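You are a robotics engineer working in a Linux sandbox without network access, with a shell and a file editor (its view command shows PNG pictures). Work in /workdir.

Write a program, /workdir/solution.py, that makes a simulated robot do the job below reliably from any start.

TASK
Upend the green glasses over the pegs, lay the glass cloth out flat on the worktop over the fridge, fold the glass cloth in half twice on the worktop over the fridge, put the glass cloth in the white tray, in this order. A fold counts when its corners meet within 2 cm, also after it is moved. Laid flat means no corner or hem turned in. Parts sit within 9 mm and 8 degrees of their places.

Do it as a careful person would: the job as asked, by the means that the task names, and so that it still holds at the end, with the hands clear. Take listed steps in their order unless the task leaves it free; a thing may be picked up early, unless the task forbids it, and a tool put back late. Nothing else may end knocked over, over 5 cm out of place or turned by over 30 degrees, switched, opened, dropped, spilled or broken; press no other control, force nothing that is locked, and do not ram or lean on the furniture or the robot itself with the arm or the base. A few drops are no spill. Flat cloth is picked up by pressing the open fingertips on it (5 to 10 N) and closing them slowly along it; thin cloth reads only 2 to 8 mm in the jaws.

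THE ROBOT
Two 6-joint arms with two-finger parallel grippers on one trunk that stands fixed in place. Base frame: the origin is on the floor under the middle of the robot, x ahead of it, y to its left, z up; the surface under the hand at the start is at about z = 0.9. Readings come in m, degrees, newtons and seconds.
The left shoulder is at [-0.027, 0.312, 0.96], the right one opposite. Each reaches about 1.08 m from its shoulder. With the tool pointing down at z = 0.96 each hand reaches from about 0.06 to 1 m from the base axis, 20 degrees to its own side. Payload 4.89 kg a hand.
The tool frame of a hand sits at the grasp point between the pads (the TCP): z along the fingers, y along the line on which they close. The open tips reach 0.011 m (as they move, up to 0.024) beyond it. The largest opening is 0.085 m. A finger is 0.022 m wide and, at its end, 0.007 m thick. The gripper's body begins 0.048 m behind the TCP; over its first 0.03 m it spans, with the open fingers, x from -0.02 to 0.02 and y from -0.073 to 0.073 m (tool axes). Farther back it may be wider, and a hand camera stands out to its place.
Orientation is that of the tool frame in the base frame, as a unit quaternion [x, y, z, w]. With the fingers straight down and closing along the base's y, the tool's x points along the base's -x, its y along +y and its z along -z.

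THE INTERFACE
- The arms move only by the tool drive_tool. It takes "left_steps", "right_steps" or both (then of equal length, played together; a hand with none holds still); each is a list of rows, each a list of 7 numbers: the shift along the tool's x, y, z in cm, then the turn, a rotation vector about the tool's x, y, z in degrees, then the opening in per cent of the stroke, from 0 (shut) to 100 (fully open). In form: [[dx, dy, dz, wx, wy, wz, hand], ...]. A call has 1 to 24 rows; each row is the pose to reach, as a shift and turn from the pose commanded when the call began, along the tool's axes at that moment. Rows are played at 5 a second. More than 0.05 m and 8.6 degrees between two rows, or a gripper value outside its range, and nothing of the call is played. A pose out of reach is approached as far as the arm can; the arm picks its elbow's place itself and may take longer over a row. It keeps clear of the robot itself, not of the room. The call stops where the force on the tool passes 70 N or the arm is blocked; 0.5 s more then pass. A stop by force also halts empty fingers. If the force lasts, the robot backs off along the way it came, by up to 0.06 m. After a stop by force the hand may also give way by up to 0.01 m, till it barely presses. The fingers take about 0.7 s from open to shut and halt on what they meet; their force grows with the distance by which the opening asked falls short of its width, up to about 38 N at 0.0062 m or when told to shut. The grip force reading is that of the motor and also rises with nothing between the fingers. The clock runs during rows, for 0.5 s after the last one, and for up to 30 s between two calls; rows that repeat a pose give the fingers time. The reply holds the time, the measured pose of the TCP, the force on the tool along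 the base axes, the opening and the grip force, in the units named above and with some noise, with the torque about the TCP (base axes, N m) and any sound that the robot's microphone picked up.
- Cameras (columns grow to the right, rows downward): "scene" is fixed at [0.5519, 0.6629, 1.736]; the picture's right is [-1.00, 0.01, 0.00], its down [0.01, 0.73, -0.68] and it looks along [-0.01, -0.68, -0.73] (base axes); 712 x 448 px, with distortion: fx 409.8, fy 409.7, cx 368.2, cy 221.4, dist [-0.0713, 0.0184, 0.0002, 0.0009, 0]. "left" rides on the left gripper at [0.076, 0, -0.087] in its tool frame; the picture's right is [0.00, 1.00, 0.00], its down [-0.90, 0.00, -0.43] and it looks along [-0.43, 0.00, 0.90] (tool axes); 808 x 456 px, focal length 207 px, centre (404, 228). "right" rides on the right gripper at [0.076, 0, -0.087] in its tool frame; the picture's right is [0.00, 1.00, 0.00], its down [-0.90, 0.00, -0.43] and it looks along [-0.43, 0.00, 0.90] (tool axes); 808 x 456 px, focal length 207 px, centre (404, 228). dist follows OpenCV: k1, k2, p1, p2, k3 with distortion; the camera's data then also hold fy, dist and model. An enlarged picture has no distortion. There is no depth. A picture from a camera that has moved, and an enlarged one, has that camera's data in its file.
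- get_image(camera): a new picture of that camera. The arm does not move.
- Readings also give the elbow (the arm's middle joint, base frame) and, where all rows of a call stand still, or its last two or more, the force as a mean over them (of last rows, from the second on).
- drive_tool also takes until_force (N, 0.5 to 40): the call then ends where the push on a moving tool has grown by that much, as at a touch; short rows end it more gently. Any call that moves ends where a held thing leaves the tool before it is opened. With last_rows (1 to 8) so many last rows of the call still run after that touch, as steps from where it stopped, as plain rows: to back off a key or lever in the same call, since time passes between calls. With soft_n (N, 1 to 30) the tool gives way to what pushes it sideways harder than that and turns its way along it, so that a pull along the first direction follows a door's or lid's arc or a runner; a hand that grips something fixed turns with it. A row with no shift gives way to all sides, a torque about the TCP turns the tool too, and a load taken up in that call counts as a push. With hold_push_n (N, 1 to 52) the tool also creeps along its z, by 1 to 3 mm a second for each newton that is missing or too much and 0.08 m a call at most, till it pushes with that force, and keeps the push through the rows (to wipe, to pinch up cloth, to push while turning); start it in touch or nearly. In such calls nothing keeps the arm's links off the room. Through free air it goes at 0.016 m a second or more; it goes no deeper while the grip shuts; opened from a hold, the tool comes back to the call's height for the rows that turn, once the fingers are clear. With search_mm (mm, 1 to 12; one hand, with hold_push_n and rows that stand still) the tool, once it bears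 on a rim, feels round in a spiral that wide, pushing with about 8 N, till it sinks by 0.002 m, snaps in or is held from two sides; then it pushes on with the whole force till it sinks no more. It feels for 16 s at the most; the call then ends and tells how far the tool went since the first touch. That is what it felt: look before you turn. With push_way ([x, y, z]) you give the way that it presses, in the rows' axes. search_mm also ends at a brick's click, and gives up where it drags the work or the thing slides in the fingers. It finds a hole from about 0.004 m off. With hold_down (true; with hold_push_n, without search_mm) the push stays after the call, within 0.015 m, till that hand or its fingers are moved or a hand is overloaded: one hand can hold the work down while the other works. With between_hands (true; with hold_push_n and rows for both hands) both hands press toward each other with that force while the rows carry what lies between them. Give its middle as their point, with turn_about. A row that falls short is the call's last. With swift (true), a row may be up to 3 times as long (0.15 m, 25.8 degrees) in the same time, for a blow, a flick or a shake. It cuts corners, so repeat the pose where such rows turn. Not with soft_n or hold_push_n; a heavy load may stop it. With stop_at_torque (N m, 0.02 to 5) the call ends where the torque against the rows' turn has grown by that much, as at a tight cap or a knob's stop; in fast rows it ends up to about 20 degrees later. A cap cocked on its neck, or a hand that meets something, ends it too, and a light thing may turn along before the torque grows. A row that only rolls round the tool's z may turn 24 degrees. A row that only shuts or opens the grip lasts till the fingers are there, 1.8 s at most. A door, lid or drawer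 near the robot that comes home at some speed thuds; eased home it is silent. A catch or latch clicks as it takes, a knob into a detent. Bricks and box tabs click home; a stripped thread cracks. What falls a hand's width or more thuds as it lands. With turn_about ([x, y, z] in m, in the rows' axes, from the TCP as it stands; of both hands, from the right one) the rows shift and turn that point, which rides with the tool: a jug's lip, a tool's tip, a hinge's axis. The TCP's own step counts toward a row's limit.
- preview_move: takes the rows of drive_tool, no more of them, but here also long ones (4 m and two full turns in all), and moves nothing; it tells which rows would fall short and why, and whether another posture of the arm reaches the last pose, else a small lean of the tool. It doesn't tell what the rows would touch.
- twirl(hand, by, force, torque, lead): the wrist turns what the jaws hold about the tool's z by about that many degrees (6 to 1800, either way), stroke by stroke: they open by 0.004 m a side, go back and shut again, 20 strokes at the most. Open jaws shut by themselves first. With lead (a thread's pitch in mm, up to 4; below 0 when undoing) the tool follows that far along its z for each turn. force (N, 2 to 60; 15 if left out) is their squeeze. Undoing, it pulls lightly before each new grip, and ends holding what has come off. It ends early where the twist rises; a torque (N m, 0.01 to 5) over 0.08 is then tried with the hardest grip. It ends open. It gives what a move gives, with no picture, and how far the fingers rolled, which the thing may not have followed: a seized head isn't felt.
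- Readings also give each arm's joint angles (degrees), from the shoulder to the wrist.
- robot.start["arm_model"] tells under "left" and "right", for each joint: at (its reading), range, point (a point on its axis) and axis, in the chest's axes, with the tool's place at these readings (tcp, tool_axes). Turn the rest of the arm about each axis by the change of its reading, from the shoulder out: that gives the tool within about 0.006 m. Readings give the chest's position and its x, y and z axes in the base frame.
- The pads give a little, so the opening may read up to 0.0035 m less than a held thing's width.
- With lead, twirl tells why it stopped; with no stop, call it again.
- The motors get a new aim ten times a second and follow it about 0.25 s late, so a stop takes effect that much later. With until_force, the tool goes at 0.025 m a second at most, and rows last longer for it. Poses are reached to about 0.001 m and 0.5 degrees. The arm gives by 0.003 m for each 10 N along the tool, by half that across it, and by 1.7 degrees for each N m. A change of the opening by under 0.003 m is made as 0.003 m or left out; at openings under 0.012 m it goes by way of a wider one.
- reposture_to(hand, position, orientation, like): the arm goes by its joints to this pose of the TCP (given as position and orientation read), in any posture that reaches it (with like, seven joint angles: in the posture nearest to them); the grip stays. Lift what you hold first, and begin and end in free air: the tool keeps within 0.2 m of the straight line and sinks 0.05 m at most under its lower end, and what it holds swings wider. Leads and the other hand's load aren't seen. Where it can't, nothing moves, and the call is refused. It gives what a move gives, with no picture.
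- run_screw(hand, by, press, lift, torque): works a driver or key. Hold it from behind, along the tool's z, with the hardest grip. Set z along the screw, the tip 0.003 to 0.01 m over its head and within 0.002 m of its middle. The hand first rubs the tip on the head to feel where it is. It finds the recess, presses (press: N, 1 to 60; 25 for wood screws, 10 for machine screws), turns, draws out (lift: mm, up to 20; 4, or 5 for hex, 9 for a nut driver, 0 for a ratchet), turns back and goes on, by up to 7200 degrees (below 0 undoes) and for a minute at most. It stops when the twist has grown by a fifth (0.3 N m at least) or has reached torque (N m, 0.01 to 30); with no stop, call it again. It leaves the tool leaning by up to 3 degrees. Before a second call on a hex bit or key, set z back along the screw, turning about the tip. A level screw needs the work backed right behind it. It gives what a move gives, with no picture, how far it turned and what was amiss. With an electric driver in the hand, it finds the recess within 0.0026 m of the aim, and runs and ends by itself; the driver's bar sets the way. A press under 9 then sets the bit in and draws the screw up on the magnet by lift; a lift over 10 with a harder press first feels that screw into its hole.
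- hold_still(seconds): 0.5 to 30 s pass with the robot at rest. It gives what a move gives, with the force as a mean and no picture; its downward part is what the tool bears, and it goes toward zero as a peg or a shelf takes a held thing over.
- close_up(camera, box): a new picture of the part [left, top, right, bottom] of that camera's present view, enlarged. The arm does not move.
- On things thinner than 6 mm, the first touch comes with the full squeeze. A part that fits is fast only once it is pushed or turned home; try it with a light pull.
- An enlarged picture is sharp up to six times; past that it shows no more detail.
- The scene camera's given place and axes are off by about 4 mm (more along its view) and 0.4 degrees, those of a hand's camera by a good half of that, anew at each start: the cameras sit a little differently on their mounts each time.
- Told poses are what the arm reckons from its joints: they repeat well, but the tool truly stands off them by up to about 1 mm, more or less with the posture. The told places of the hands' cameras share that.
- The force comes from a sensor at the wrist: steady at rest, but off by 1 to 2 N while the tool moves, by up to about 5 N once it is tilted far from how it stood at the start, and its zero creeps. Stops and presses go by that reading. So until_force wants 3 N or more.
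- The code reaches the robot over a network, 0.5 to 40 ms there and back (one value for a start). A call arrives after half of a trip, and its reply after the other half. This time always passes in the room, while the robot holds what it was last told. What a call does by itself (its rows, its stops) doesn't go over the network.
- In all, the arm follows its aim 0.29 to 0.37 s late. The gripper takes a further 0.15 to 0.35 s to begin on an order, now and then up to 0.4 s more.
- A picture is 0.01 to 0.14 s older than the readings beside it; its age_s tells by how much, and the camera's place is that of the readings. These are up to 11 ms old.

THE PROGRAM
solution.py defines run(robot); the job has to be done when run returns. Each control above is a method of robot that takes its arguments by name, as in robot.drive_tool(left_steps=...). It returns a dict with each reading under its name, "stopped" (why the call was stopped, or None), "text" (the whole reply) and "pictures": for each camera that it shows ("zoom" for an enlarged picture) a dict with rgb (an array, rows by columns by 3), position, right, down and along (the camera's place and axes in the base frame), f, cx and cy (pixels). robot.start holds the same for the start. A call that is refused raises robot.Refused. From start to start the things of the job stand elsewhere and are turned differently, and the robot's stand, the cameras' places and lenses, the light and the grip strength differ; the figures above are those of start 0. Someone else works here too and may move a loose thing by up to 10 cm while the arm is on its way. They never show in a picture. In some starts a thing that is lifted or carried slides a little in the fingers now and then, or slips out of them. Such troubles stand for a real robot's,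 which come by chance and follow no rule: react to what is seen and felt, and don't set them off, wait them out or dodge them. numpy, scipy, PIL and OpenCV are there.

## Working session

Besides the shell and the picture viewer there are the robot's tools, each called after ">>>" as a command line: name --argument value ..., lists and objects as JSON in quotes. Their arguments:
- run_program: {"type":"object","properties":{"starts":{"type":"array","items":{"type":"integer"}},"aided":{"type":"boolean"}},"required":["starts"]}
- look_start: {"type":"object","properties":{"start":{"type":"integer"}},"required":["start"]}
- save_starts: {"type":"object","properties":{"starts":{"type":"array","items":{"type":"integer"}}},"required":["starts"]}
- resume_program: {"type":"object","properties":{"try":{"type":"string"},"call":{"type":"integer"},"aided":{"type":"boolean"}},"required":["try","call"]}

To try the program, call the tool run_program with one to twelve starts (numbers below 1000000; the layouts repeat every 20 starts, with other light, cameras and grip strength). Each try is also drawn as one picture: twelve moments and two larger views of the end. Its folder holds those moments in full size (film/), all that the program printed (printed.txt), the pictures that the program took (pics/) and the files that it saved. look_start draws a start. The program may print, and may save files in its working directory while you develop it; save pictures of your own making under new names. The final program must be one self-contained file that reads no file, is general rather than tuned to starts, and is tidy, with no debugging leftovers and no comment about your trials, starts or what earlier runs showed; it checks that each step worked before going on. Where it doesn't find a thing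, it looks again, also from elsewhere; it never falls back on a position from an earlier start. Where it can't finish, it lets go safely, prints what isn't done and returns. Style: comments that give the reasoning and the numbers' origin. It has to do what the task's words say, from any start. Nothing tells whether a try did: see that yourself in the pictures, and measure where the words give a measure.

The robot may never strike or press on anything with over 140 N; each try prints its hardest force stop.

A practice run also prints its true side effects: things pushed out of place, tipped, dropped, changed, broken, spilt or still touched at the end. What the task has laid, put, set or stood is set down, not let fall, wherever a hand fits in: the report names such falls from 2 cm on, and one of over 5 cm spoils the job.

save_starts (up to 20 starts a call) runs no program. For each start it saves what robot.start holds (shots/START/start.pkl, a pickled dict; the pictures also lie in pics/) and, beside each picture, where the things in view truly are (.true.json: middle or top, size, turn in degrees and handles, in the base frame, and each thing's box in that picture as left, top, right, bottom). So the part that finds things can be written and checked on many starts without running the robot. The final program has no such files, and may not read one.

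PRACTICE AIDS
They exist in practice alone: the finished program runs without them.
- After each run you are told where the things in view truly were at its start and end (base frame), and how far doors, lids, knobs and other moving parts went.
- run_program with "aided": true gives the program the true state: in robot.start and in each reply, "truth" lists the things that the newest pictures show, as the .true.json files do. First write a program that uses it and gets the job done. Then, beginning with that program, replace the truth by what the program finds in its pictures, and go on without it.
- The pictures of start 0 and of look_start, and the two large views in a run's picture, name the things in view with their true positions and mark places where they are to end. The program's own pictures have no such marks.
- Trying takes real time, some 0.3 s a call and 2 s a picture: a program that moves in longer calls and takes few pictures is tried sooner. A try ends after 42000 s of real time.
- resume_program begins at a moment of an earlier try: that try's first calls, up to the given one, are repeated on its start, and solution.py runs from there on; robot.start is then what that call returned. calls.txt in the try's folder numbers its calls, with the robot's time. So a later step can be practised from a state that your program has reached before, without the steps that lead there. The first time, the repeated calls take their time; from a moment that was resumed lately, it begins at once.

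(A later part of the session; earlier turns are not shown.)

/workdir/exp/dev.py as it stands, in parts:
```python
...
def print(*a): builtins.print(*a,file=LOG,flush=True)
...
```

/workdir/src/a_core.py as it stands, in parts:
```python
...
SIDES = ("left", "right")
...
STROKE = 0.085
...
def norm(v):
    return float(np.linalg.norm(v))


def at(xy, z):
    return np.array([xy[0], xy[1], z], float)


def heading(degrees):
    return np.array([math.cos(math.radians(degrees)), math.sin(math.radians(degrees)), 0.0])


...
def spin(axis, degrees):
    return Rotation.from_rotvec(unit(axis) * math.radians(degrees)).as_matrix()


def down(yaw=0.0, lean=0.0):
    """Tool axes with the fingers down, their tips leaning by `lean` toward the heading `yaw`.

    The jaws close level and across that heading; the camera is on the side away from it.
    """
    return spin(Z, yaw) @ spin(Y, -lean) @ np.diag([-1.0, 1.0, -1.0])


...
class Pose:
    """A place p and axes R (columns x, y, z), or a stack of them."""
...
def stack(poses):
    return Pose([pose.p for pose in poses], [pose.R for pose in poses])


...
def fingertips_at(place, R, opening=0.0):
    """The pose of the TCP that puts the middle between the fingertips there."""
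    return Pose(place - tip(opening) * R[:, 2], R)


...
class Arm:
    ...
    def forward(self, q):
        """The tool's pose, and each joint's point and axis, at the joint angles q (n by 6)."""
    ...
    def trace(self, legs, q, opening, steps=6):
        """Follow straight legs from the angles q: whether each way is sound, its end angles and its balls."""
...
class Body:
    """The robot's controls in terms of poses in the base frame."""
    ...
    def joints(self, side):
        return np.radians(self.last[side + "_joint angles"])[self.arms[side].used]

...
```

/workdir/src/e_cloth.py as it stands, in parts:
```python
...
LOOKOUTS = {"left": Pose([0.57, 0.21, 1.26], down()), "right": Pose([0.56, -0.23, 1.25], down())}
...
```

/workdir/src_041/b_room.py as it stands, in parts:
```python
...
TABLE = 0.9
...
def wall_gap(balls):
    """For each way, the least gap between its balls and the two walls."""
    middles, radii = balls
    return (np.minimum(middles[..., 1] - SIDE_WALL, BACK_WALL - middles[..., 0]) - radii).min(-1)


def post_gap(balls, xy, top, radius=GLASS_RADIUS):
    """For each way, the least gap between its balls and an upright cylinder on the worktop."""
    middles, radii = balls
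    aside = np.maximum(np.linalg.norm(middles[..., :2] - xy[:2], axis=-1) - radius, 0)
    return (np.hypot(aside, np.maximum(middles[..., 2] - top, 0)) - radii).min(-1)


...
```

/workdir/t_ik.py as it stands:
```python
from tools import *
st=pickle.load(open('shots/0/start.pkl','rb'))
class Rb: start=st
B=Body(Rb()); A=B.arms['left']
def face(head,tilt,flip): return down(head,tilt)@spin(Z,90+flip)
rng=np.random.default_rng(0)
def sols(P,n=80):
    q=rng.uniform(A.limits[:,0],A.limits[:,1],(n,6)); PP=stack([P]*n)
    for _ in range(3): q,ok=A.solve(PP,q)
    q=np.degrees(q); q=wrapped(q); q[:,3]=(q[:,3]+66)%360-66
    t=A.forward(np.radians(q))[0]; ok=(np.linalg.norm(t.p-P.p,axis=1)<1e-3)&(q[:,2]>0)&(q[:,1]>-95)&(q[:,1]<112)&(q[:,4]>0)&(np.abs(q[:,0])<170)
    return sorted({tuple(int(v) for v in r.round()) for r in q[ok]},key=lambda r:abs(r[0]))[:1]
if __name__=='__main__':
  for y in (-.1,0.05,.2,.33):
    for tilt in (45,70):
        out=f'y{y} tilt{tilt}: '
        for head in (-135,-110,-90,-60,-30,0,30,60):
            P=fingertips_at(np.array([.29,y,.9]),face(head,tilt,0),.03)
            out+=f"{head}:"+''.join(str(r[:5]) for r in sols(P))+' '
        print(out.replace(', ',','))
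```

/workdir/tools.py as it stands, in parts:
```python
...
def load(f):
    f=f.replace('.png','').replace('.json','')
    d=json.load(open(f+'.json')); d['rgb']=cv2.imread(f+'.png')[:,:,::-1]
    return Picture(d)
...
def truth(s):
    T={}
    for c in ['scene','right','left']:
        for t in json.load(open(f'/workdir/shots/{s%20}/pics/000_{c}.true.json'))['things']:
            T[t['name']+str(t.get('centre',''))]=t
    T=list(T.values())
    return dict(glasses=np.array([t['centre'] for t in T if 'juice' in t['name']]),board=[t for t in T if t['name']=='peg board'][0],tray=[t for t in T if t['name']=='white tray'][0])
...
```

```bash
cd /workdir; cat src/d_glass.py
```

```text
# One hand cannot upend a glass between its neighbours and the wall. So the right hand lifts it by its
# top, the left one takes its middle here and rolls it over, and the right one takes it back by its foot.
# At this height the turning glass and both hands pass over any glass that still stands.
MEETING = Pose([0.55, -0.02, 1.125], down(-70, 52))
UPWARD = -MEETING.R[:, 0]
MEETING_AXES = np.array([MEETING.R[:, 1], np.cross(UPWARD, MEETING.R[:, 1]), UPWARD]).T
# From these two places the right hand's camera sees every rim from nearly above, and the whole board.
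GLASS_LOOKOUTS = Pose([0.63, -0.19, 1.23], down()), Pose([0.73, -0.41, 1.21], down())
# 10 mm under the glass's width gives the full squeeze, and little to undo if nothing is there.
GRIP_OPENING = 0.038


def meeting(lean, off=0.0):
    """The right hand at the upper end of the glass whose middle is at the meeting place, or `off` it."""
    return Pose(MEETING.p + UPWARD * (GLASS_HEIGHT / 2 - GRIP_DEPTH + off), MEETING_AXES @ down(0, lean))


def rolled(degrees):
    return Pose(MEETING.p, MEETING.R @ spin(Z, -degrees))


class GlassWork:
    """Upends the glasses over the pegs."""

    def __init__(self, body):
        self.body, self.board, self.lean = body, None, 0.0
        self.filled, self.standing, self.missed = [], [], []
        self.hub_joints = body.arms["right"].solve(stack([Pose(HUB, down())]), body.joints("right")[None])[0][0]

    @functools.cache
    def approaches(self, post, opening, leans=LEANS):
        return Approaches(self.body.arms["right"], self.hub_joints, post, post[2], opening, leans)

    @staticmethod
    def post(xy, level):
        """A glass as (x, y, top), rounded to 4 mm so that the ways worked out for it serve again after the next look."""
        return (*np.round(xy / 0.004) * 0.004, level + GLASS_HEIGHT)

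    def upended(self):
        return [self.post(self.board.peg(j), BOARD_TOP) for j in self.filled]

    def holds(self, side):
        return GRIP_OPENING + 0.003 < self.body.width(side) < 2 * GLASS_RADIUS + 0.006

    def check_hold(self, side):
        if not self.holds(side):
            raise Trouble("the %s hand holds no glass" % side)

    def grip(self, side):
        self.body.jaws(4, **{side: GRIP_OPENING})
        self.check_hold(side)

    def survey(self):
        """Find the board and the upright glasses, and see that those put on the pegs are there."""
        body, pictures = self.body, []
        body.opening["right"] = 0.0
        for lookout in sorted(GLASS_LOOKOUTS, key=lambda lookout: norm(lookout.p - body.aim["right"].p)):
            body.go(right=lookout)
            pictures.append(body.look("right", [144, 0, 664, 294]))
            dev_glass(body, "survey")  # dev
        self.board = find_board(pictures, self.board)
        if self.board is None:
            raise Trouble("the peg board is not in sight")
        self.standing = find_glasses(pictures, self.board)
        self.filled = [j for j in self.filled if not seen_bare(pictures, self.board.peg(j))]
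        print("   seen", mm(self.board.middle), round(self.board.yaw, 1), *map(mm, self.standing), self.filled)  # dev

    def take(self, xy, yaw):
        """Lift a glass by its top, looking twice on the way down in case it has been moved."""
        body, R = self.body, down(yaw, self.lean)
        body.opening["right"] = TAKE_OPENING
        for height in (CARRY, TABLE + GLASS_HEIGHT + 0.05):
            body.go(right=Pose(at(xy, height), R))
            seen = find_rim(body.look("right"), xy)
            dev_glass(body, "hover")  # dev
            # If two surveys in a row find it at the same place, it is the near look that errs.
            if seen is None and all(norm(xy - place) > 0.006 for place in self.missed):
                self.missed.append(xy)
                raise Trouble("the glass is no longer where it stood")
            # From low down a leaning hand sees the rim too flatly to place it better.
            xy = seen if height == CARRY and seen is not None else xy
        on = Pose(at(xy, TABLE + GLASS_HEIGHT - GRIP_DEPTH), R)
        if body.play(body.tracks({"right": [on]}, 0.01), until_force=6):
            raise Trouble("the fingers met something above the glass")
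        self.grip("right")
        body.go(right=[on.shifted(0.02 * Z), Pose(at(xy, CARRY), R), Pose(HUB, down(0, self.lean))])
        self.check_hold("right")

    def turn_over(self, new_lean):
        body, lean = self.body, self.lean
        body.go(right=[meeting(lean, 0.03), meeting(lean)])
        body.go(step=0.025, left=MEETING)
        self.grip("left")
        body.jaws(right=TAKE_OPENING)
        body.go(right=[meeting(lean, 0.09), meeting(new_lean, 0.09)])
        body.go(turn=15, left=[rolled(90), rolled(180)])
        self.check_hold("left")
        body.look("right"); dev_glass(body, "rolled")  # dev
        body.go(step=0.02, right=meeting(new_lean))
        self.grip("right")
        self.lean = new_lean
        body.jaws(left=TAKE_OPENING)
        body.go(left=rolled(180).back(0.12))
        body.go(turn=15, left=[rolled(90).back(0.12), MEETING.back(0.12)])
        body.go(right=meeting(new_lean, 0.03))

    def hover(self, xy, level):
        """Carry the held glass over a place, with the hand turned so that it will have room down there."""
        others = [self.post(place, TABLE) for place in self.standing] + self.upended()
        yaw = self.approaches(self.post(xy, level), LEAVE_OPENING, (self.lean,)).best(others)[2]
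        self.body.go(right=Pose(at(xy, CARRY), down(yaw, self.lean)))
        self.check_hold("right")

    def set_down(self, level):
        """Lower the held glass till it touches; let go only if it then stands on this level."""
        body, over, seat = self.body, self.body.aim["right"], level + GLASS_HEIGHT - GRIP_DEPTH
        touched = body.play(body.tracks({"right": [Pose(at(over.p, seat - 0.03), over.R)]}, 0.005), until_force=5)
        print("   seat", round(1000 * (body.pose("right").p[2] - seat)), body.force("right"), bool(touched))  # dev
        self.check_hold("right")
        # The glass may have slid up to 3 cm in the fingers; a touch above that is a peg's head.
        stands = bool(touched) and body.pose("right").p[2] < seat + 0.03
        if stands:
            body.jaws(right=LEAVE_OPENING)
        body.go(right=over)
        return stands

    def put(self, peg):
        """Set the glass over a peg, looking on the way in case the board has been moved."""
        body = self.body
        for _ in range(4):
            body.go(right=Pose(HUB, down(0, self.lean)))
            board, pictures = self.board, [body.look("right")]
            dev_glass(body, "hub")  # dev
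            self.hover(board.peg(peg), BOARD_TOP)
            self.board = find_board(pictures + [body.look("right")], board)
            dev_glass(body, "over peg")  # dev
            if self.board is board and self.set_down(BOARD_TOP):
                self.filled.append(peg)
                return
        raise Trouble("the glass does not go over its peg")

    def recover(self, xy):
        """After a mishap: get both hands clear, and put a glass that is still held back on the worktop."""
        body = self.body
        body.note(body.robot.hold_still(seconds=0.5))
        held = [side for side in SIDES if body.opening[side] == GRIP_OPENING and self.holds(side)]
        if "right" not in held:
            body.jaws(right=TAKE_OPENING)
            body.go(right=Pose(at(body.aim["right"].p, CARRY), body.aim["right"].R))
        if held == ["left"]:
            body.go(step=0.02, left=[Pose([0.55, 0.25, z], down(110)) for z in (1.1, TABLE + GLASS_RADIUS + 0.002)])
        body.jaws(left=TAKE_OPENING)
        if norm(body.aim["left"].p - MEETING.back(0.12).p) > 0.05:
            body.go(left=body.aim["left"].back(0.12))
        body.go(left=[rolled(90).back(0.12), MEETING.back(0.12)])
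        if "right" in held:
            body.go(right=[Pose(at(body.aim["right"].p, CARRY), body.aim["right"].R), Pose(HUB, down(0, self.lean))])
            self.hover(xy, TABLE)
            if not self.set_down(TABLE):
                raise Trouble("the glass cannot be set down")

    def upend_one(self):
        free = [j for j in range(len(PEG_STEPS)) if j not in self.filled]
        glasses = [self.post(xy, TABLE) for xy in self.standing]
        pegs = [self.post(self.board.peg(j), BOARD_TOP) for j in free]
        takes = [self.approaches(post, TAKE_OPENING) for post in glasses]
        puts = [self.approaches(post, LEAVE_OPENING) for post in pegs]
        i, j = plan_order(takes, puts, glasses, pegs, self.upended())
        others = glasses[:i] + glasses[i + 1:] + self.upended()
        (_, gap, yaw, lean), new_lean = takes[i].best(others), puts[j].best(others)[3]
        print("glass", mm(self.standing[i]), round(gap, 3), yaw, lean, "peg", free[j], np.array(puts[j].best(others)[1:]))  # dev
        xy, self.lean = self.standing.pop(i), lean
        try:
            self.take(xy, yaw)
            self.turn_over(new_lean)
            self.put(free[j])
        except Trouble as trouble:
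            say("glass:", str(trouble)[:60])  # dev
            self.recover(xy)

    def upend_all(self):
        body = self.body
        body.opening["left"] = TAKE_OPENING
        body.go(left=[Pose([0.45, 0.2, 1.22], down(-30, 20)), MEETING.back(0.12)])
        for _ in range(14):
            self.survey()
            if not self.standing or len(self.filled) == len(PEG_STEPS):
                break
            self.upend_one()
        body.go(left=[Pose([0.45, 0.2, 1.22], down(-30, 20)), LOOKOUTS["left"]])
```

```bash
cd /workdir
cat t_ik2.py; cat tools.py; cat t_dry.py | head -60; cut -c1-200 runs/045_start32/log.txt
```

```text
from t_ik import *
for y in (.065,.14,.2):
    for tilt in (25,35,45):
        out=f'y{y} tilt{tilt}: '
        for head in (-30,-15,0,15,30):
            Q=[]
            for side,sg in zip(SIDES,(1,-1)):
                P=fingertips_at(np.array([.295,sg*y,.895]),down(sg*head,tilt)@spin(Z,sg*90),.05)
                mid=fingertips_at(np.array([.42,sg*y,1.05]),down(sg*90,0),.05) if 0 else Pose(P.p+[.15,0,.12],down(0,0)@spin(Z,sg*90))
                ok,q,_=B.arms[side].trace([stack([Pose(mid.p,down())]),stack([mid]),stack([P])],B.joints(side),.05,steps=10)
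                Q.append((q,B.arms[side].balls(q,.05),norm(B.arms[side].forward(q)[0].p-P.p)))
            (l,lr),(r,rr)=Q[0][1],Q[1][1]
            gap=(np.linalg.norm(l[0][:,None]-r[0][None],axis=-1)-lr[:,None]-rr).min()
            out+=f"{head}:e{np.degrees(Q[0][0][0,2]):.0f}/{np.degrees(Q[1][0][0,2]):.0f} w{np.degrees(Q[0][0][0,5]):.0f} g{gap*1000:.0f}{'!' if max(Q[0][2],Q[1][2])>.002 else ''}  "
        print(out)
print((down(0,0)@spin(Z,90))[:,0]); print(B.arms['right'].points.round(3))
import json,glob,pickle,sys,cv2,numpy as np
ns={}
for f in sorted(glob.glob('/workdir/src/*.py')): exec(compile(open(f).read(),f,'exec'),ns)
globals().update({k:v for k,v in ns.items() if not k.startswith('__')})
def load(f):
    f=f.replace('.png','').replace('.json','')
    d=json.load(open(f+'.json')); d['rgb']=cv2.imread(f+'.png')[:,:,::-1]
    return Picture(d)
def draw(im,pic,pts,col=(0,255,255),k=1,closed=True):
    px=(pic.pixels(pts)+0.5)*k-0.5
    cv2.polylines(im,[np.round(px*16).astype(np.int32)],closed,col,1,cv2.LINE_AA,4)
def ring(c,r,n=40):
    a=np.linspace(0,2*np.pi,n,endpoint=False); return np.array(c)+r*np.c_[np.cos(a),np.sin(a),0*a]
def big(pic,k=2):
    return cv2.resize(pic.rgb[:,:,::-1],None,fx=k,fy=k,interpolation=cv2.INTER_CUBIC)
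def truth(s):
    T={}
    for c in ['scene','right','left']:
        for t in json.load(open(f'/workdir/shots/{s%20}/pics/000_{c}.true.json'))['things']:
            T[t['name']+str(t.get('centre',''))]=t
    T=list(T.values())
    return dict(glasses=np.array([t['centre'] for t in T if 'juice' in t['name']]),board=[t for t in T if t['name']=='peg board'][0],tray=[t for t in T if t['name']=='white tray'][0])
def plan(pic,x0,x1,y0,y1,k=2000,z=0.901):
    """rectified top view: image right=+y, down=+x"""
    yy,xx=np.meshgrid(np.arange(y0,y1,1/k),np.arange(x0,x1,1/k))
    m=pic.pixels(np.stack([xx,yy,0*xx+z],-1)).astype(np.float32)
    return cv2.remap(pic.rgb[:,:,::-1],m[...,0],m[...,1],cv2.INTER_CUBIC)
def pics(run,kind=''):
    return [f for f in sorted(glob.glob(f'/workdir/runs/{run:03d}_*/pics/*{kind}*.png'),key=lambda f:int(f.split('/')[-1].split('_')[0]))]
# offline: does the planning code run on recorded heaps?
from t_v import *
import builtins,time
st=pickle.load(open('shots/0/start.pkl','rb'))
class Rb:
    start=st; Refused=KeyError
    def preview_move(s,**k): return {'text':'every row is in reach'}
class Stop(Exception): pass
def halt(*a,**k): raise Stop()
ns['mm']=lambda p:np.round(np.array(p)*1000)
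for s,i in ((4,1),(5,3),(5,4),(6,4),(6,5),(7,5),(8,4),(11,3)):
    n,a,b=surveys(39,s)[i]; S=sheet(a,b,s); B=Body(Rb())
    for side in SIDES:
        q=B.arms[side].trace([stack([LOOKOUTS[side]])],B.joints(side),0)[1][0]; J=np.array(B.last[side+'_joint angles']); J[B.arms[side].used]=np.degrees(q); B.last={**B.last,side+'_joint angles':J}; B.aim[side]=LOOKOUTS[side]
    W=ClothWork(B,None,[]); B.go=lambda **k:None; W.slide=lambda S:print('slide')
    def pinch(c,y,g): print('  pinch',{k:ns['mm'](v.p) for k,v in c.items()},g); raise Stop()
    W.pinch=pinch; t=time.time(); print(s,n,len(S.spurs()),len(W.neighbours(S)),len(W.far_ends(S)),end='')
    try:
        if not (W.spread(W.neighbours(S),PLEAT) or W.spread(W.far_ends(S),BUNCH)): W.draw_out(S)
    except Stop: pass
    print('   t',round(time.time()-t,1))
for side in SIDES:
    for yaw in (-150,-60,30,120): print(side,yaw,round(B.room(W.trail(side,yaw),.0,[]),3),end='; ')
394 under L(323,212,-6)w85.2 R(322,-198,-7)w85.2 T 0.99 (593,-219,1) (593,209,3) (284,226,-6) (281,-213,-4) 
396 raised L(328,211,29)w85.2 R(328,-199,28)w85.2 T 0.99 (593,-219,1) (593,209,3) (286,224,18) (288,-208,24) 
400 closed None L(294,204,4)w1.6 R(294,-191,4)w2.0 T 0.98 (585,-224,1) (590,208,3) (282,222,15) (280,-205,18) 
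403 stretched L(318,211,40)w1.6 R(317,-200,40)w1.6 T 0.88 (585,-224,1) (591,208,3) (310,229,54) (308,-214,57) 
stopped in row 7 (left hand): the force on the tool changed by as much as was asked; the commanded pose now lies on the row's line, as far along as the tool got [ 0.6 -3.7  0.2] [-0.7  1.2 -0.2]
406 apex L(450,203,150)w1.6 R(450,-201,150)w1.6 T 0.51 (590,-223,1) (590,206,3) (447,221,166) (447,-215,169) 
[0.  0.  0.4] [-0.8 -0.8 -0.4]
409 low L(568,199,39)w1.6 R(569,-206,40)w1.6 T 0.51 (591,-224,1) (589,205,3) (574,216,55) (577,-220,57) 
410 down L(572,199,11)w1.6 R(573,-207,13)w1.6 T 0.52 (591,-224,1) (588,205,3) (582,216,26) (584,-221,28) 
412 open L(564,197,19)w23.6 R(565,-205,21)w23.6 T 0.52 (591,-224,1) (588,205,3) (584,214,28) (581,-216,30) 
414 out L(599,197,32)w23.6 R(600,-204,33)w23.6 T 0.52 (590,-225,1) (589,205,1) (596,216,1) (589,-222,3) 
   S 0.492 (440,151,441,153) (435,-223)45S91 (594,214)-134S88 (440,218)-46L89
419 survey L(570,209,336)w0.0 R(559,-230,326)w0.0 T 0.52 (590,-225,1) (589,205,1) (596,216,1) (589,-222,3) 
```

```bash
cd /workdir; cat t_ik.py | head -20; cat > t_k.py <<'E'
from tools import *
st=pickle.load(open('shots/0/start.pkl','rb'))
class Rb: start=st
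B=Body(Rb())
SG=dict(left=1,right=-1)
def home():
    return {s:B.arms[s].trace([stack([LOOKOUTS[s]])],B.joints(s),0)[1][0] for s in SIDES}
def follow(stations,q=None,opening=0.0,posts=(),name=''):
    q=q or home(); out=name+': '
    for k,stn in enumerate(stations):
        sw={};ok={}
        for s in SIDES:
            here=B.arms[s].forward(q[s][None])[0][0]
            good,qq,(m,r)=B.arms[s].trace([stack([stn.get(s,here)])],q[s],opening,steps=8); q={**q,s:qq[0]}; sw[s]=(m.reshape(8,-1,3),r.reshape(8,-1)); ok[s]=good[0]
        (l,lr),(r,rr)=sw['left'],sw['right']
        gap=(np.linalg.norm(l[:,:,None]-r[:,None],axis=-1)-lr[...,None]-rr[:,None]).min()
        w=min(wall_gap(b).min() for b in sw.values()); p=min([1]+[post_gap(b,np.array(p),p[2]).min() for b in sw.values() for p in posts])
        out+=f"\n   {k} gap {gap*1000:.0f} wall {w*1000:.0f} post {p*1000:.0f} "+' '.join(f"{s[0]}{'' if ok[s] else '!!'} {np.degrees(q[s]).round().astype(int)}" for s in SIDES)
    print(out); return q
def pressing(mid,line,half,twists,up=.008):
    return {s:fingertips_at(at(mid,TABLE+up)+SG[s]*half*heading(line),down(line+twists[s]),STROKE) for s in SIDES}
if __name__=='__main__':
    print(np.degrees(B.arms['left'].limits).round())
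    for y in (0,.05):
      for sg in (1,-1):
        tw={'left':-180,'right':-180} if sg>0 else {'left':0,'right':0}
        follow([pressing((.515,0),90,.15,tw,.06)]+[pressing((.515-.017*t,y*t),90+sg*90*t,.15,tw) for t in (.5,1)],opening=STROKE,name=f'turn {sg} y{y}')
E
python3 t_k.py
```

```text
from tools import *
st=pickle.load(open('shots/0/start.pkl','rb'))
class Rb: start=st
B=Body(Rb()); A=B.arms['left']
def face(head,tilt,flip): return down(head,tilt)@spin(Z,90+flip)
rng=np.random.default_rng(0)
def sols(P,n=80):
    q=rng.uniform(A.limits[:,0],A.limits[:,1],(n,6)); PP=stack([P]*n)
    for _ in range(3): q,ok=A.solve(PP,q)
    q=np.degrees(q); q=wrapped(q); q[:,3]=(q[:,3]+66)%360-66
    t=A.forward(np.radians(q))[0]; ok=(np.linalg.norm(t.p-P.p,axis=1)<1e-3)&(q[:,2]>0)&(q[:,1]>-95)&(q[:,1]<112)&(q[:,4]>0)&(np.abs(q[:,0])<170)
    return sorted({tuple(int(v) for v in r.round()) for r in q[ok]},key=lambda r:abs(r[0]))[:1]
if __name__=='__main__':
  for y in (-.1,0.05,.2,.33):
    for tilt in (45,70):
        out=f'y{y} tilt{tilt}: '
        for head in (-135,-110,-90,-60,-30,0,30,60):
            P=fingertips_at(np.array([.29,y,.9]),face(head,tilt,0),.03)
            out+=f"{head}:"+''.join(str(r[:5]) for r in sols(P))+' '
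        print(out.replace(', ',','))
[[-170.  170.]
 [ -95.  112.]
 [   2.  164.]
 [ -66.  273.]
 [-170.  170.]
 [-175.  175.]]
turn 1 y0: 
   0 gap 133 wall 116 post 1000 l [ 16   8 108 115  90 -74] r [ 16   8 108 115  90 106]
   1 gap 111 wall 132 post 1000 l [ 26   3 122 125  90 -19] r [ 17  24  94 118  90  62]
   2 gap 106 wall 170 post 1000 l [ 40   9 115 124  90  40] r [ 25  35  76 112  90  25]
turn -1 y0: 
   0 gap 133 wall 116 post 1000 l [ 16   8 108 115  90 106] r [ 16   8 108 115  90 -74]
   1 gap 111 wall 120 post 1000 l [ 17  24  94 118  90  62] r [ 26   3 122 125  90 -19]
   2 gap 106 wall 123 post 1000 l [ 25  35  76 112  90  25] r [ 40   9 115 124  90  40]
turn 1 y0.05: 
   0 gap 133 wall 116 post 1000 l [ 16   8 108 115  90 -74] r [ 16   8 108 115  90 106]
   1 gap 110 wall 133 post 1000 l [ 23   1 124 125  90 -22] r [ 20  26  91 118  90  65]
   2 gap 110 wall 181 post 1000 l [ 36   4 121 125  90  36] r [ 28  39  70 109  90  28]
turn -1 y0.05: 
   0 gap 133 wall 116 post 1000 l [ 16   8 108 115  90 106] r [ 16   8 108 115  90 -74]
   1 gap 111 wall 127 post 1000 l [ 15  23  96 119  90  60] r [ 29   5 119 125  90 -16]
   2 gap 102 wall 134 post 1000 l [ 21  32  82 114  90  21] r [ 44  14 108 123  90  44]
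```

```bash
cd /workdir; cat > t_k2.py <<'E'
from t_k import *
def face(side,pitch,splay,line=90): return spin(Z,line-90)@spin(Y,-pitch)@spin(X,SG[side]*splay)@down(-90*SG[side])
def hands(mid,h,half,pitch,splay,line=90):
    sp=splay if isinstance(splay,tuple) else (splay,splay); pp=pitch if isinstance(pitch,tuple) else (pitch,pitch)
    return {s:fingertips_at(at(mid,TABLE+h)+SG[s]*half*heading(line),face(s,p,b,line)) for s,b,p in zip(SIDES,sp,pp)}
if __name__=='__main__':
  P=[(.766,-.146,1.056)]
  for sp in (-12,-18):
    follow([hands((.33,.05),.1,.1,0,sp),hands((.29,.05),0,.055,35,sp),hands((.24,.05),.12,.055,20,sp),hands((.38,.05),.21,.055,0,sp),hands((.58,.05),.015,.055,-45,sp)],name=f'fold2 {sp}',posts=P)
  for tx in (.45,.5):
   for sp in ((0,0),(0,-15),(-10,-20),(10,-25)):
    follow([hands((.33,0),.1,.1,0,0),hands((.29,0),0,.088,35,0),hands((.42,-.1),.2,.088,0,sp,135),hands((tx,-.25),.21,.088,-30,sp,180),hands((tx,-.565),.2,.088,-55,sp,180),hands((tx,-.565),.15,.088,-55,sp,180),hands((tx,-.465),.06,.088,-42,sp,180),hands((tx,-.425),.018,.088,-35,sp,180)],name=f'carry {tx} {sp}',posts=[(tx+.27,-.4,1.056)])
E
python3 t_k2.py | cut -c1-120
```

```text
fold2 -12: 
   0 gap 128 wall 72 post 252 l [ 16 -22 127 108  78 -74] r [ 31 -11 120 115  80 -59]
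   1 gap 38 wall 63 post 360 l [ 43  -9 155 180 103 -55] r [ 56   5 141 176 110 -44]
   2 gap 38 wall 17 post 459 l [ 42 -33 136 126  94 -51] r [ 55 -15 127 133  99 -39]
   3 gap 38 wall 23 post 341 l [ 20 -14 105  96  79 -69] r [ 32  -4  97 100  80 -57]
   4 gap 38 wall 115 post 33 l [ 10  43  63  63  71 -83] r [ 17  49  52  60  66 -77]
fold2 -18: 
   0 gap 155 wall 68 post 252 l [ 11 -25 129 108  72 -79] r [ 27 -13 123 119  74 -62]
   1 gap 65 wall 58 post 357 l!! [ 37 -10 159 187  95 -60] r [ 53   4 144 185 104 -48]
   2 gap 65 wall 5 post 455 l!! [ 36 -38 140 128  87 -57] r [ 52 -18 131 139  94 -43]
   3 gap 65 wall 12 post 337 l [ 16 -16 108  97  73 -73] r [ 29  -6 101 104  74 -60]
   4 gap 65 wall 107 post 9 l [  8  41  67  65  66 -84] r [ 15  46  58  64  61 -78]
carry 0.45 (0, 0): 
   0 gap 76 wall 70 post 268 l [ 31 -11 117 106  90 -59] r [ 31 -11 117 106  90 -59]
   1 gap 52 wall 48 post 408 l [ 54  -4 144 163 118 -42] r [ 54  -4 144 163 118 -42]
   2 gap 39 wall 48 post 262 l [43  5 87 92 90 -2] r [  16   -2   95   93   90 -119]
   3 gap -12 wall 111 post 208 l [ 48  17  83 123  70  52] r [  19    8   85   83  118 -159]
   4 gap -26 wall 29 post 123 l [ 59  57  35 143  65  71] r!! [  -7    1  112  123  144 -193]
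   5 gap -25 wall 29 post 92 l [ 59  58  40 149  65  71] r!! [  -7    4  117  131  144 -193]
   6 gap -26 wall 41 post 54 l [ 57  48  65 149  69  64] r!! [   0    7  117  125  132 -180]
   7 gap -26 wall 112 post 56 l [ 56  46  70 146  71  61] r!! [   2   10  118  127  125 -178]
carry 0.45 (0, -15): 
   0 gap 76 wall 70 post 268 l [ 31 -11 117 106  90 -59] r [ 31 -11 117 106  90 -59]
   1 gap 52 wall 48 post 408 l [ 54  -4 144 163 118 -42] r [ 54  -4 144 163 118 -42]
   2 gap 49 wall 46 post 224 l [43  5 87 92 90 -2] r [   9    1   91   83   78 -127]
   3 gap 58 wall 117 post 207 l [ 48  17  83 123  70  52] r [  16   17   72   64  113 -155]
   4 gap 16 wall 28 post 99 l [ 59  57  35 143  65  71] r!! [  -7    8   97   90  145 -171]
   5 gap 18 wall 28 post 77 l [ 59  58  40 149  65  71] r!! [  -7   10  103   97  145 -171]
   6 gap 35 wall 40 post 24 l [ 57  48  65 149  69  64] r!! [  -1   14  104   99  131 -168]
   7 gap 50 wall 111 post 24 l [ 56  46  70 146  71  61] r!! [   1   17  105  103  123 -169]
carry 0.45 (-10, -20): 
   0 gap 76 wall 70 post 268 l [ 31 -11 117 106  90 -59] r [ 31 -11 117 106  90 -59]
   1 gap 52 wall 48 post 408 l [ 54  -4 144 163 118 -42] r [ 54  -4 144 163 118 -42]
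   2 gap 54 wall 45 post 211 l [ 43  -1  97 106  90  -2] r [   7    2   90   79   74 -130]
   3 gap 103 wall 117 post 199 l [ 52  15  87 132  80  57] r [  15   20   67   58  111 -154]
   4 gap 44 wall 27 post 90 l [ 62  56  39 149  77  74] r [  -8   11   92   80  144 -165]
   5 gap 45 wall 27 post 76 l [ 62  57  43 155  77  74] r [  -8   13   97   87  144 -165]
   6 gap 63 wall 39 post 16 l [ 60  47  67 156  80  68] r [  -1   17  100   92  129 -164]
   7 gap 97 wall 110 post 16 l [ 59  45  73 154  82  65] r [   0   19  101   96  122 -166]
carry 0.45 (10, -25): 
   0 gap 76 wall 70 post 268 l [ 31 -11 117 106  90 -59] r [ 31 -11 117 106  90 -59]
   1 gap 52 wall 48 post 408 l [ 54  -4 144 163 118 -42] r [ 54  -4 144 163 118 -42]
   2 gap 50 wall 45 post 199 l [43 12 78 79 90 -2] r [   5    4   88   75   71 -133]
   3 gap 56 wall 118 post 187 l [ 45  20  78 112  62  46] r [  14   24   63   53  109 -153]
   4 gap 30 wall 27 post 82 l [ 57  61  27 133  54  67] r [  -8   15   87   71  143 -159]
   5 gap 32 wall 27 post 77 l [ 57  62  33 140  54  67] r [  -8   17   92   78  143 -159]
   6 gap 47 wall 39 post 10 l [ 54  50  60 140  58  59] r [  -2   20   95   84  128 -161]
   7 gap 51 wall 108 post 8 l [ 53  47  66 137  62  56] r [   0   22   97   89  121 -164]
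carry 0.5 (0, 0): 
   0 gap 76 wall 70 post 301 l [ 31 -11 117 106  90 -59] r [ 31 -11 117 106  90 -59]
   1 gap 52 wall 48 post 452 l [ 54  -4 144 163 118 -42] r [ 54  -4 144 163 118 -42]
   2 gap 39 wall 48 post 293 l [43  5 87 92 90 -2] r [  16   -2   95   93   90 -119]
   3 gap -14 wall 113 post 208 l [ 45  20  78 120  69  49] r [  17   14   78   82  119 -160]
   4 gap -26 wall 29 post 123 l [ 56  62  25 137  63  69] r!! [  -7    7  105  121  144 -192]
   5 gap -24 wall 29 post 92 l [ 56  63  32 144  63  69] r!! [  -7   10  109  129  144 -192]
   6 gap -26 wall 41 post 54 l [ 54  50  59 146  67  61] r!! [   0   14  110  123  132 -180]
   7 gap -26 wall 112 post 56 l [ 53  48  65 143  70  58] r!! [   1   16  110  125  125 -178]
carry 0.5 (0, -15): 
   0 gap 76 wall 70 post 301 l [ 31 -11 117 106  90 -59] r [ 31 -11 117 106  90 -59]
   1 gap 52 wall 48 post 452 l [ 54  -4 144 163 118 -42] r [ 54  -4 144 163 118 -42]
   2 gap 49 wall 46 post 255 l [43  5 87 92 90 -2] r [   9    1   91   83   78 -127]
   3 gap 57 wall 118 post 207 l [ 45  20  78 120  69  49] r [  15   24   63   62  114 -156]
   4 gap 16 wall 28 post 99 l [ 56  62  25 137  63  69] r!! [  -7   15   89   87  145 -170]
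   5 gap 18 wall 28 post 77 l [ 56  63  32 144  63  69] r!! [  -7   17   94   94  145 -170]
   6 gap 34 wall 40 post 24 l [ 54  50  59 146  67  61] r!! [  -1   21   96   97  130 -168]
   7 gap 50 wall 111 post 24 l [ 53  48  65 143  70  58] r!! [   1   22   97  101  123 -169]
carry 0.5 (-10, -20): 
   0 gap 76 wall 70 post 301 l [ 31 -11 117 106  90 -59] r [ 31 -11 117 106  90 -59]
   1 gap 52 wall 48 post 452 l [ 54  -4 144 163 118 -42] r [ 54  -4 144 163 118 -42]
   2 gap 54 wall 45 post 243 l [ 43  -1  97 106  90  -2] r [   7    2   90   79   74 -130]
   3 gap 90 wall 118 post 200 l [ 48  18  83 131  78  54] r [  14   27   57   56  112 -155]
   4 gap 42 wall 27 post 90 l [ 59  60  31 145  75  72] r [  -7   18   83   77  144 -164]
   5 gap 44 wall 27 post 76 l [ 59  61  37 151  75  72] r [  -7   20   89   84  144 -164]
   6 gap 61 wall 39 post 16 l [ 57  49  63 154  77  65] r [  -1   23   91   89  129 -164]
   7 gap 93 wall 109 post 16 l [ 56  47  69 151  80  62] r [   0   25   92   93  122 -166]
carry 0.5 (10, -25): 
   0 gap 76 wall 70 post 301 l [ 31 -11 117 106  90 -59] r [ 31 -11 117 106  90 -59]
   1 gap 52 wall 48 post 452 l [ 54  -4 144 163 118 -42] r [ 54  -4 144 163 118 -42]
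   2 gap 50 wall 45 post 231 l [43 12 78 79 90 -2] r [   5    4   88   75   71 -133]
   3 gap 56 wall 118 post 189 l [ 42  23  72 108  61  43] r [  13   31   52   49  110 -154]
   4 gap 29 wall 27 post 82 l!! [ 54  71   8 122  52  64] r [  -7   22   78   67  142 -158]
   5 gap 31 wall 27 post 77 l!! [ 54  68  21 133  52  64] r [  -7   23   83   74  142 -158]
   6 gap 45 wall 39 post 10 l [ 51  53  54 135  57  56] r [  -2   26   86   81  128 -161]
   7 gap 51 wall 108 post 8 l [ 51  51  59 132  60  53] r [   0   28   88   86  121 -164]
```

```bash
cd /workdir; cat > t_k3.py <<'E'
from t_k2 import *
def face2(side,pitch,splay,head): return spin(Z,SG[side]*head)@spin(Y,-pitch)@spin(X,SG[side]*splay)@down(-90*SG[side])
def hands2(mid,h,half,pitch,sp,hd):
    return {s:fingertips_at(at(mid,TABLE+h)+SG[s]*half*Y,face2(s,pitch,b,d)) for s,b,d in zip(SIDES,sp,hd)}
for tx in (.5,):
   for sp,hd in (((-40,28),(0,0)),((-25,15),(-25,22)),((-35,20),(-20,15))):
    a=(-12,-12),(0,0)
    follow([hands2((.33,0),.1,.1,0,*a),hands2((.29,0),0,.056,35,*a),hands2((.42,-.1),.26,.056,20,*a),hands2((tx,-.3),.26,.056,30,sp,hd),hands2((tx+.13,-.485),.26,.056,35,sp,hd),hands2((tx+.06,-.485),.17,.056,35,sp,hd),hands2((tx-.04,-.485),.06,.056,35,sp,hd),hands2((tx-.09,-.485),.018,.056,35,sp,hd)],name=f'carry {tx} {sp} {hd}',posts=[(tx+.27,-.4,1.056)])
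E
python3 t_k3.py | cut -c1-120; python3 - <<'E'
import sys; sys.path.insert(0,'/workdir')
from tools import *
for s in range(20):
    t=truth(s); print(s,np.round(t['tray']['centre'],3),t['tray'].get('turn'),np.round(t['board']['centre'],3),t['board'].get('turn'))
E
```

```text
carry 0.5 (-40, 28) (0, 0): 
   0 gap 128 wall 63 post 301 l [ 24 -17 124 112  79 -66] r [ 24 -17 124 112  79 -66]
   1 gap 40 wall 41 post 448 l [ 51  -2 148 179 108 -48] r [ 51  -2 148 179 108 -48]
   2 gap 40 wall 23 post 404 l [ 41  -2  94 116  93 -52] r [ 15 -24 111 110  83 -76]
   3 gap 21 wall 71 post 263 l [ 43  19  86 152  78 -53] r [  9 -18 114 121 122 -80]
   4 gap 21 wall 22 post 150 l [ 47  56  26 133  83 -53] r [ -17   -6  110  145  107 -105]
   5 gap 21 wall 22 post 149 l [ 51  49  53 153  86 -51] r [ -21  -11  129  159  105 -108]
   6 gap 21 wall 22 post 188 l [ 57  48  71 171  91 -47] r [ -29  -16  152  179   99 -114]
   7 gap 21 wall 22 post 272 l [ 60  49  76 177  94 -45] r!! [ -37  -17  163  189   94 -120]
carry 0.5 (-25, 15) (-25, 22): 
   0 gap 128 wall 63 post 301 l [ 24 -17 124 112  79 -66] r [ 24 -17 124 112  79 -66]
   1 gap 40 wall 41 post 448 l [ 51  -2 148 179 108 -48] r [ 51  -2 148 179 108 -48]
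   2 gap 40 wall 23 post 404 l [ 41  -2  94 116  93 -52] r [ 15 -24 111 110  83 -76]
   3 gap 22 wall 72 post 262 l [ 41  21  76 132  74 -75] r [  7 -17 109 112 117 -62]
   4 gap 21 wall 22 post 154 l!! [ 45  76 -21  96  78 -73] r [-17  -4 104 134 108 -86]
   5 gap 21 wall 22 post 154 l!! [ 49  92 -43  90  80 -70] r [-20 -11 124 148 106 -89]
   6 gap 20 wall 23 post 187 l!! [ 55 110 -66  86  84 -66] r [-28 -17 147 167 102 -95]
   7 gap 20 wall 23 post 261 l!! [ 58 117 -72  86  86 -63] r!! [ -34  -20  158  175   98 -100]
carry 0.5 (-35, 20) (-20, 15): 
   0 gap 128 wall 63 post 301 l [ 24 -17 124 112  79 -66] r [ 24 -17 124 112  79 -66]
   1 gap 40 wall 41 post 448 l [ 51  -2 148 179 108 -48] r [ 51  -2 148 179 108 -48]
   2 gap 40 wall 23 post 404 l [ 41  -2  94 116  93 -52] r [ 15 -24 111 110  83 -76]
   3 gap 32 wall 72 post 262 l [ 39  20  81 140  66 -72] r [  8 -16 110 114 120 -67]
   4 gap 32 wall 24 post 149 l!! [ 43  61  14 119  70 -70] r [-17  -4 105 137 109 -91]
   5 gap 32 wall 24 post 148 l [ 47  49  49 144  73 -67] r [-20 -10 125 151 107 -94]
   6 gap 32 wall 25 post 185 l [ 53  47  70 164  77 -63] r [ -27  -16  148  170  103 -100]
   7 gap 32 wall 24 post 256 l [ 56  48  76 171  79 -61] r!! [ -34  -18  159  179   99 -105]
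0 [ 0.454 -0.483  0.915] None [ 0.861 -0.254  0.947] None
1 [ 0.477 -0.482  0.915] None [ 0.844 -0.355  0.947] None
2 [ 0.485 -0.486  0.915] None [ 0.879 -0.278  0.947] None
3 [ 0.494 -0.49   0.915] None [ 0.872 -0.247  0.947] None
4 [ 0.488 -0.484  0.915] None [ 0.8   -0.303  0.947] None
5 [ 0.481 -0.485  0.915] None [ 0.778 -0.285  0.947] None
6 [ 0.48  -0.478  0.915] None [ 0.842 -0.25   0.947] None
7 [ 0.496 -0.486  0.915] None [ 0.789 -0.341  0.947] None
8 [ 0.484 -0.485  0.915] None [ 0.878 -0.253  0.947] None
9 [ 0.48  -0.494  0.915] None [ 0.872 -0.307  0.947] None
10 [ 0.471 -0.481  0.915] None [ 0.865 -0.294  0.947] None
11 [ 0.491 -0.493  0.915] None [ 0.834 -0.344  0.947] None
12 [ 0.49  -0.482  0.915] None [ 0.829 -0.344  0.947] None
13 [ 0.484 -0.489  0.915] None [ 0.845 -0.29   0.947] None
14 [ 0.49  -0.488  0.915] None [ 0.769 -0.394  0.947] None
15 [ 0.464 -0.485  0.915] None [ 0.806 -0.375  0.947] None
16 [ 0.448 -0.496  0.915] None [ 0.807 -0.375  0.947] None
17 [ 0.464 -0.495  0.915] None [ 0.845 -0.304  0.947] None
18 [ 0.482 -0.49   0.915] None [ 0.769 -0.329  0.947] None
19 [ 0.461 -0.49   0.915] None [ 0.812 -0.369  0.947] None
```

```bash
cd /workdir; cat > t_k4.py <<'E'
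from t_k3 import face2,follow,home,B,SG,hands2
from tools import *
def lower_at(L,R,w): return fingertips_at(np.array(L)+w/2*R[:,1]*np.sign(R[0,1]),R,w)
def qs(side,P):
    mid=Pose(P.p+[.15,0,.12],down(-90*SG[side]))
    ok,q,_=B.arms[side].trace([stack([mid]),stack([P])],home()[side],.05,steps=10); return np.degrees(q[0]).round().astype(int)
print('----')
for y in (.17,.2,.23):
    print(y,[ (sp,hd,*[qs('left',lower_at((.263,y,z),face2('left',35,sp,hd),STROKE))[2:4].tolist() for z in (.92,.87)]) for sp,hd in ((0,12),(7,0),(14,0),(20,0))])
for y in (.056,0,-.056): print(y,[ (sp,qs('left',lower_at((.263,y,.87),face2('left',35,sp,0),STROKE))[2:4].tolist()) for sp in (-12,-22,-30)])
for y in (.116,.17): print(y,[ (sp,qs('left',lower_at((.263,y,.87),face2('left',35,sp,0),STROKE))[2:4].tolist()) for sp in (0,6,12)])
for pitch in (15,20,25,30): print(pitch,[qs('right',fingertips_at(np.array([x,-.55,.918]),face2('right',pitch,27,0)))[2:4].tolist() for x in (.33,.36,.4)])
E
python3 t_k4.py | sed -n '/----/,$p' | cut -c1-200; ls runs/043_start32/pics | tail -8
```

```text
----
0.17 [(0, 12, [148, 151], [153, 165]), (7, 0, [148, 151], [152, 165]), (14, 0, [144, 143], [148, 156]), (20, 0, [140, 135], [144, 147])]
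0.2 [(0, 12, [152, 151], [157, 167]), (7, 0, [151, 152], [156, 168]), (14, 0, [147, 145], [152, 159]), (20, 0, [144, 137], [148, 150])]
0.23 [(0, 12, [155, 150], [161, 168]), (7, 0, [155, 151], [160, 169]), (14, 0, [151, 146], [156, 162]), (20, 0, [148, 140], [152, 154])]
0.056 [(-12, [148, 184]), (-22, [154, 198]), (-30, [158, 209])]
0 [(-12, [140, 180]), (-22, [145, 195]), (-30, [149, 206])]
-0.056 [(-12, [131, 176]), (-22, [137, 191]), (-30, [141, 203])]
0.116 [(0, [149, 171]), (6, [145, 162]), (12, [141, 153])]
0.17 [(0, [156, 174]), (6, [153, 167]), (12, [149, 159])]
15 [[158, 148], [155, 154], [150, 158]]
20 [[161, 149], [159, 158], [154, 164]]
25 [[164, 146], [162, 162], [157, 171]]
30 [[166, 135], [165, 164], [161, 178]]
247_scene.json
247_scene.png
273_left.json
273_left.png
274_right.json
274_right.png
275_scene.json
275_scene.png
```

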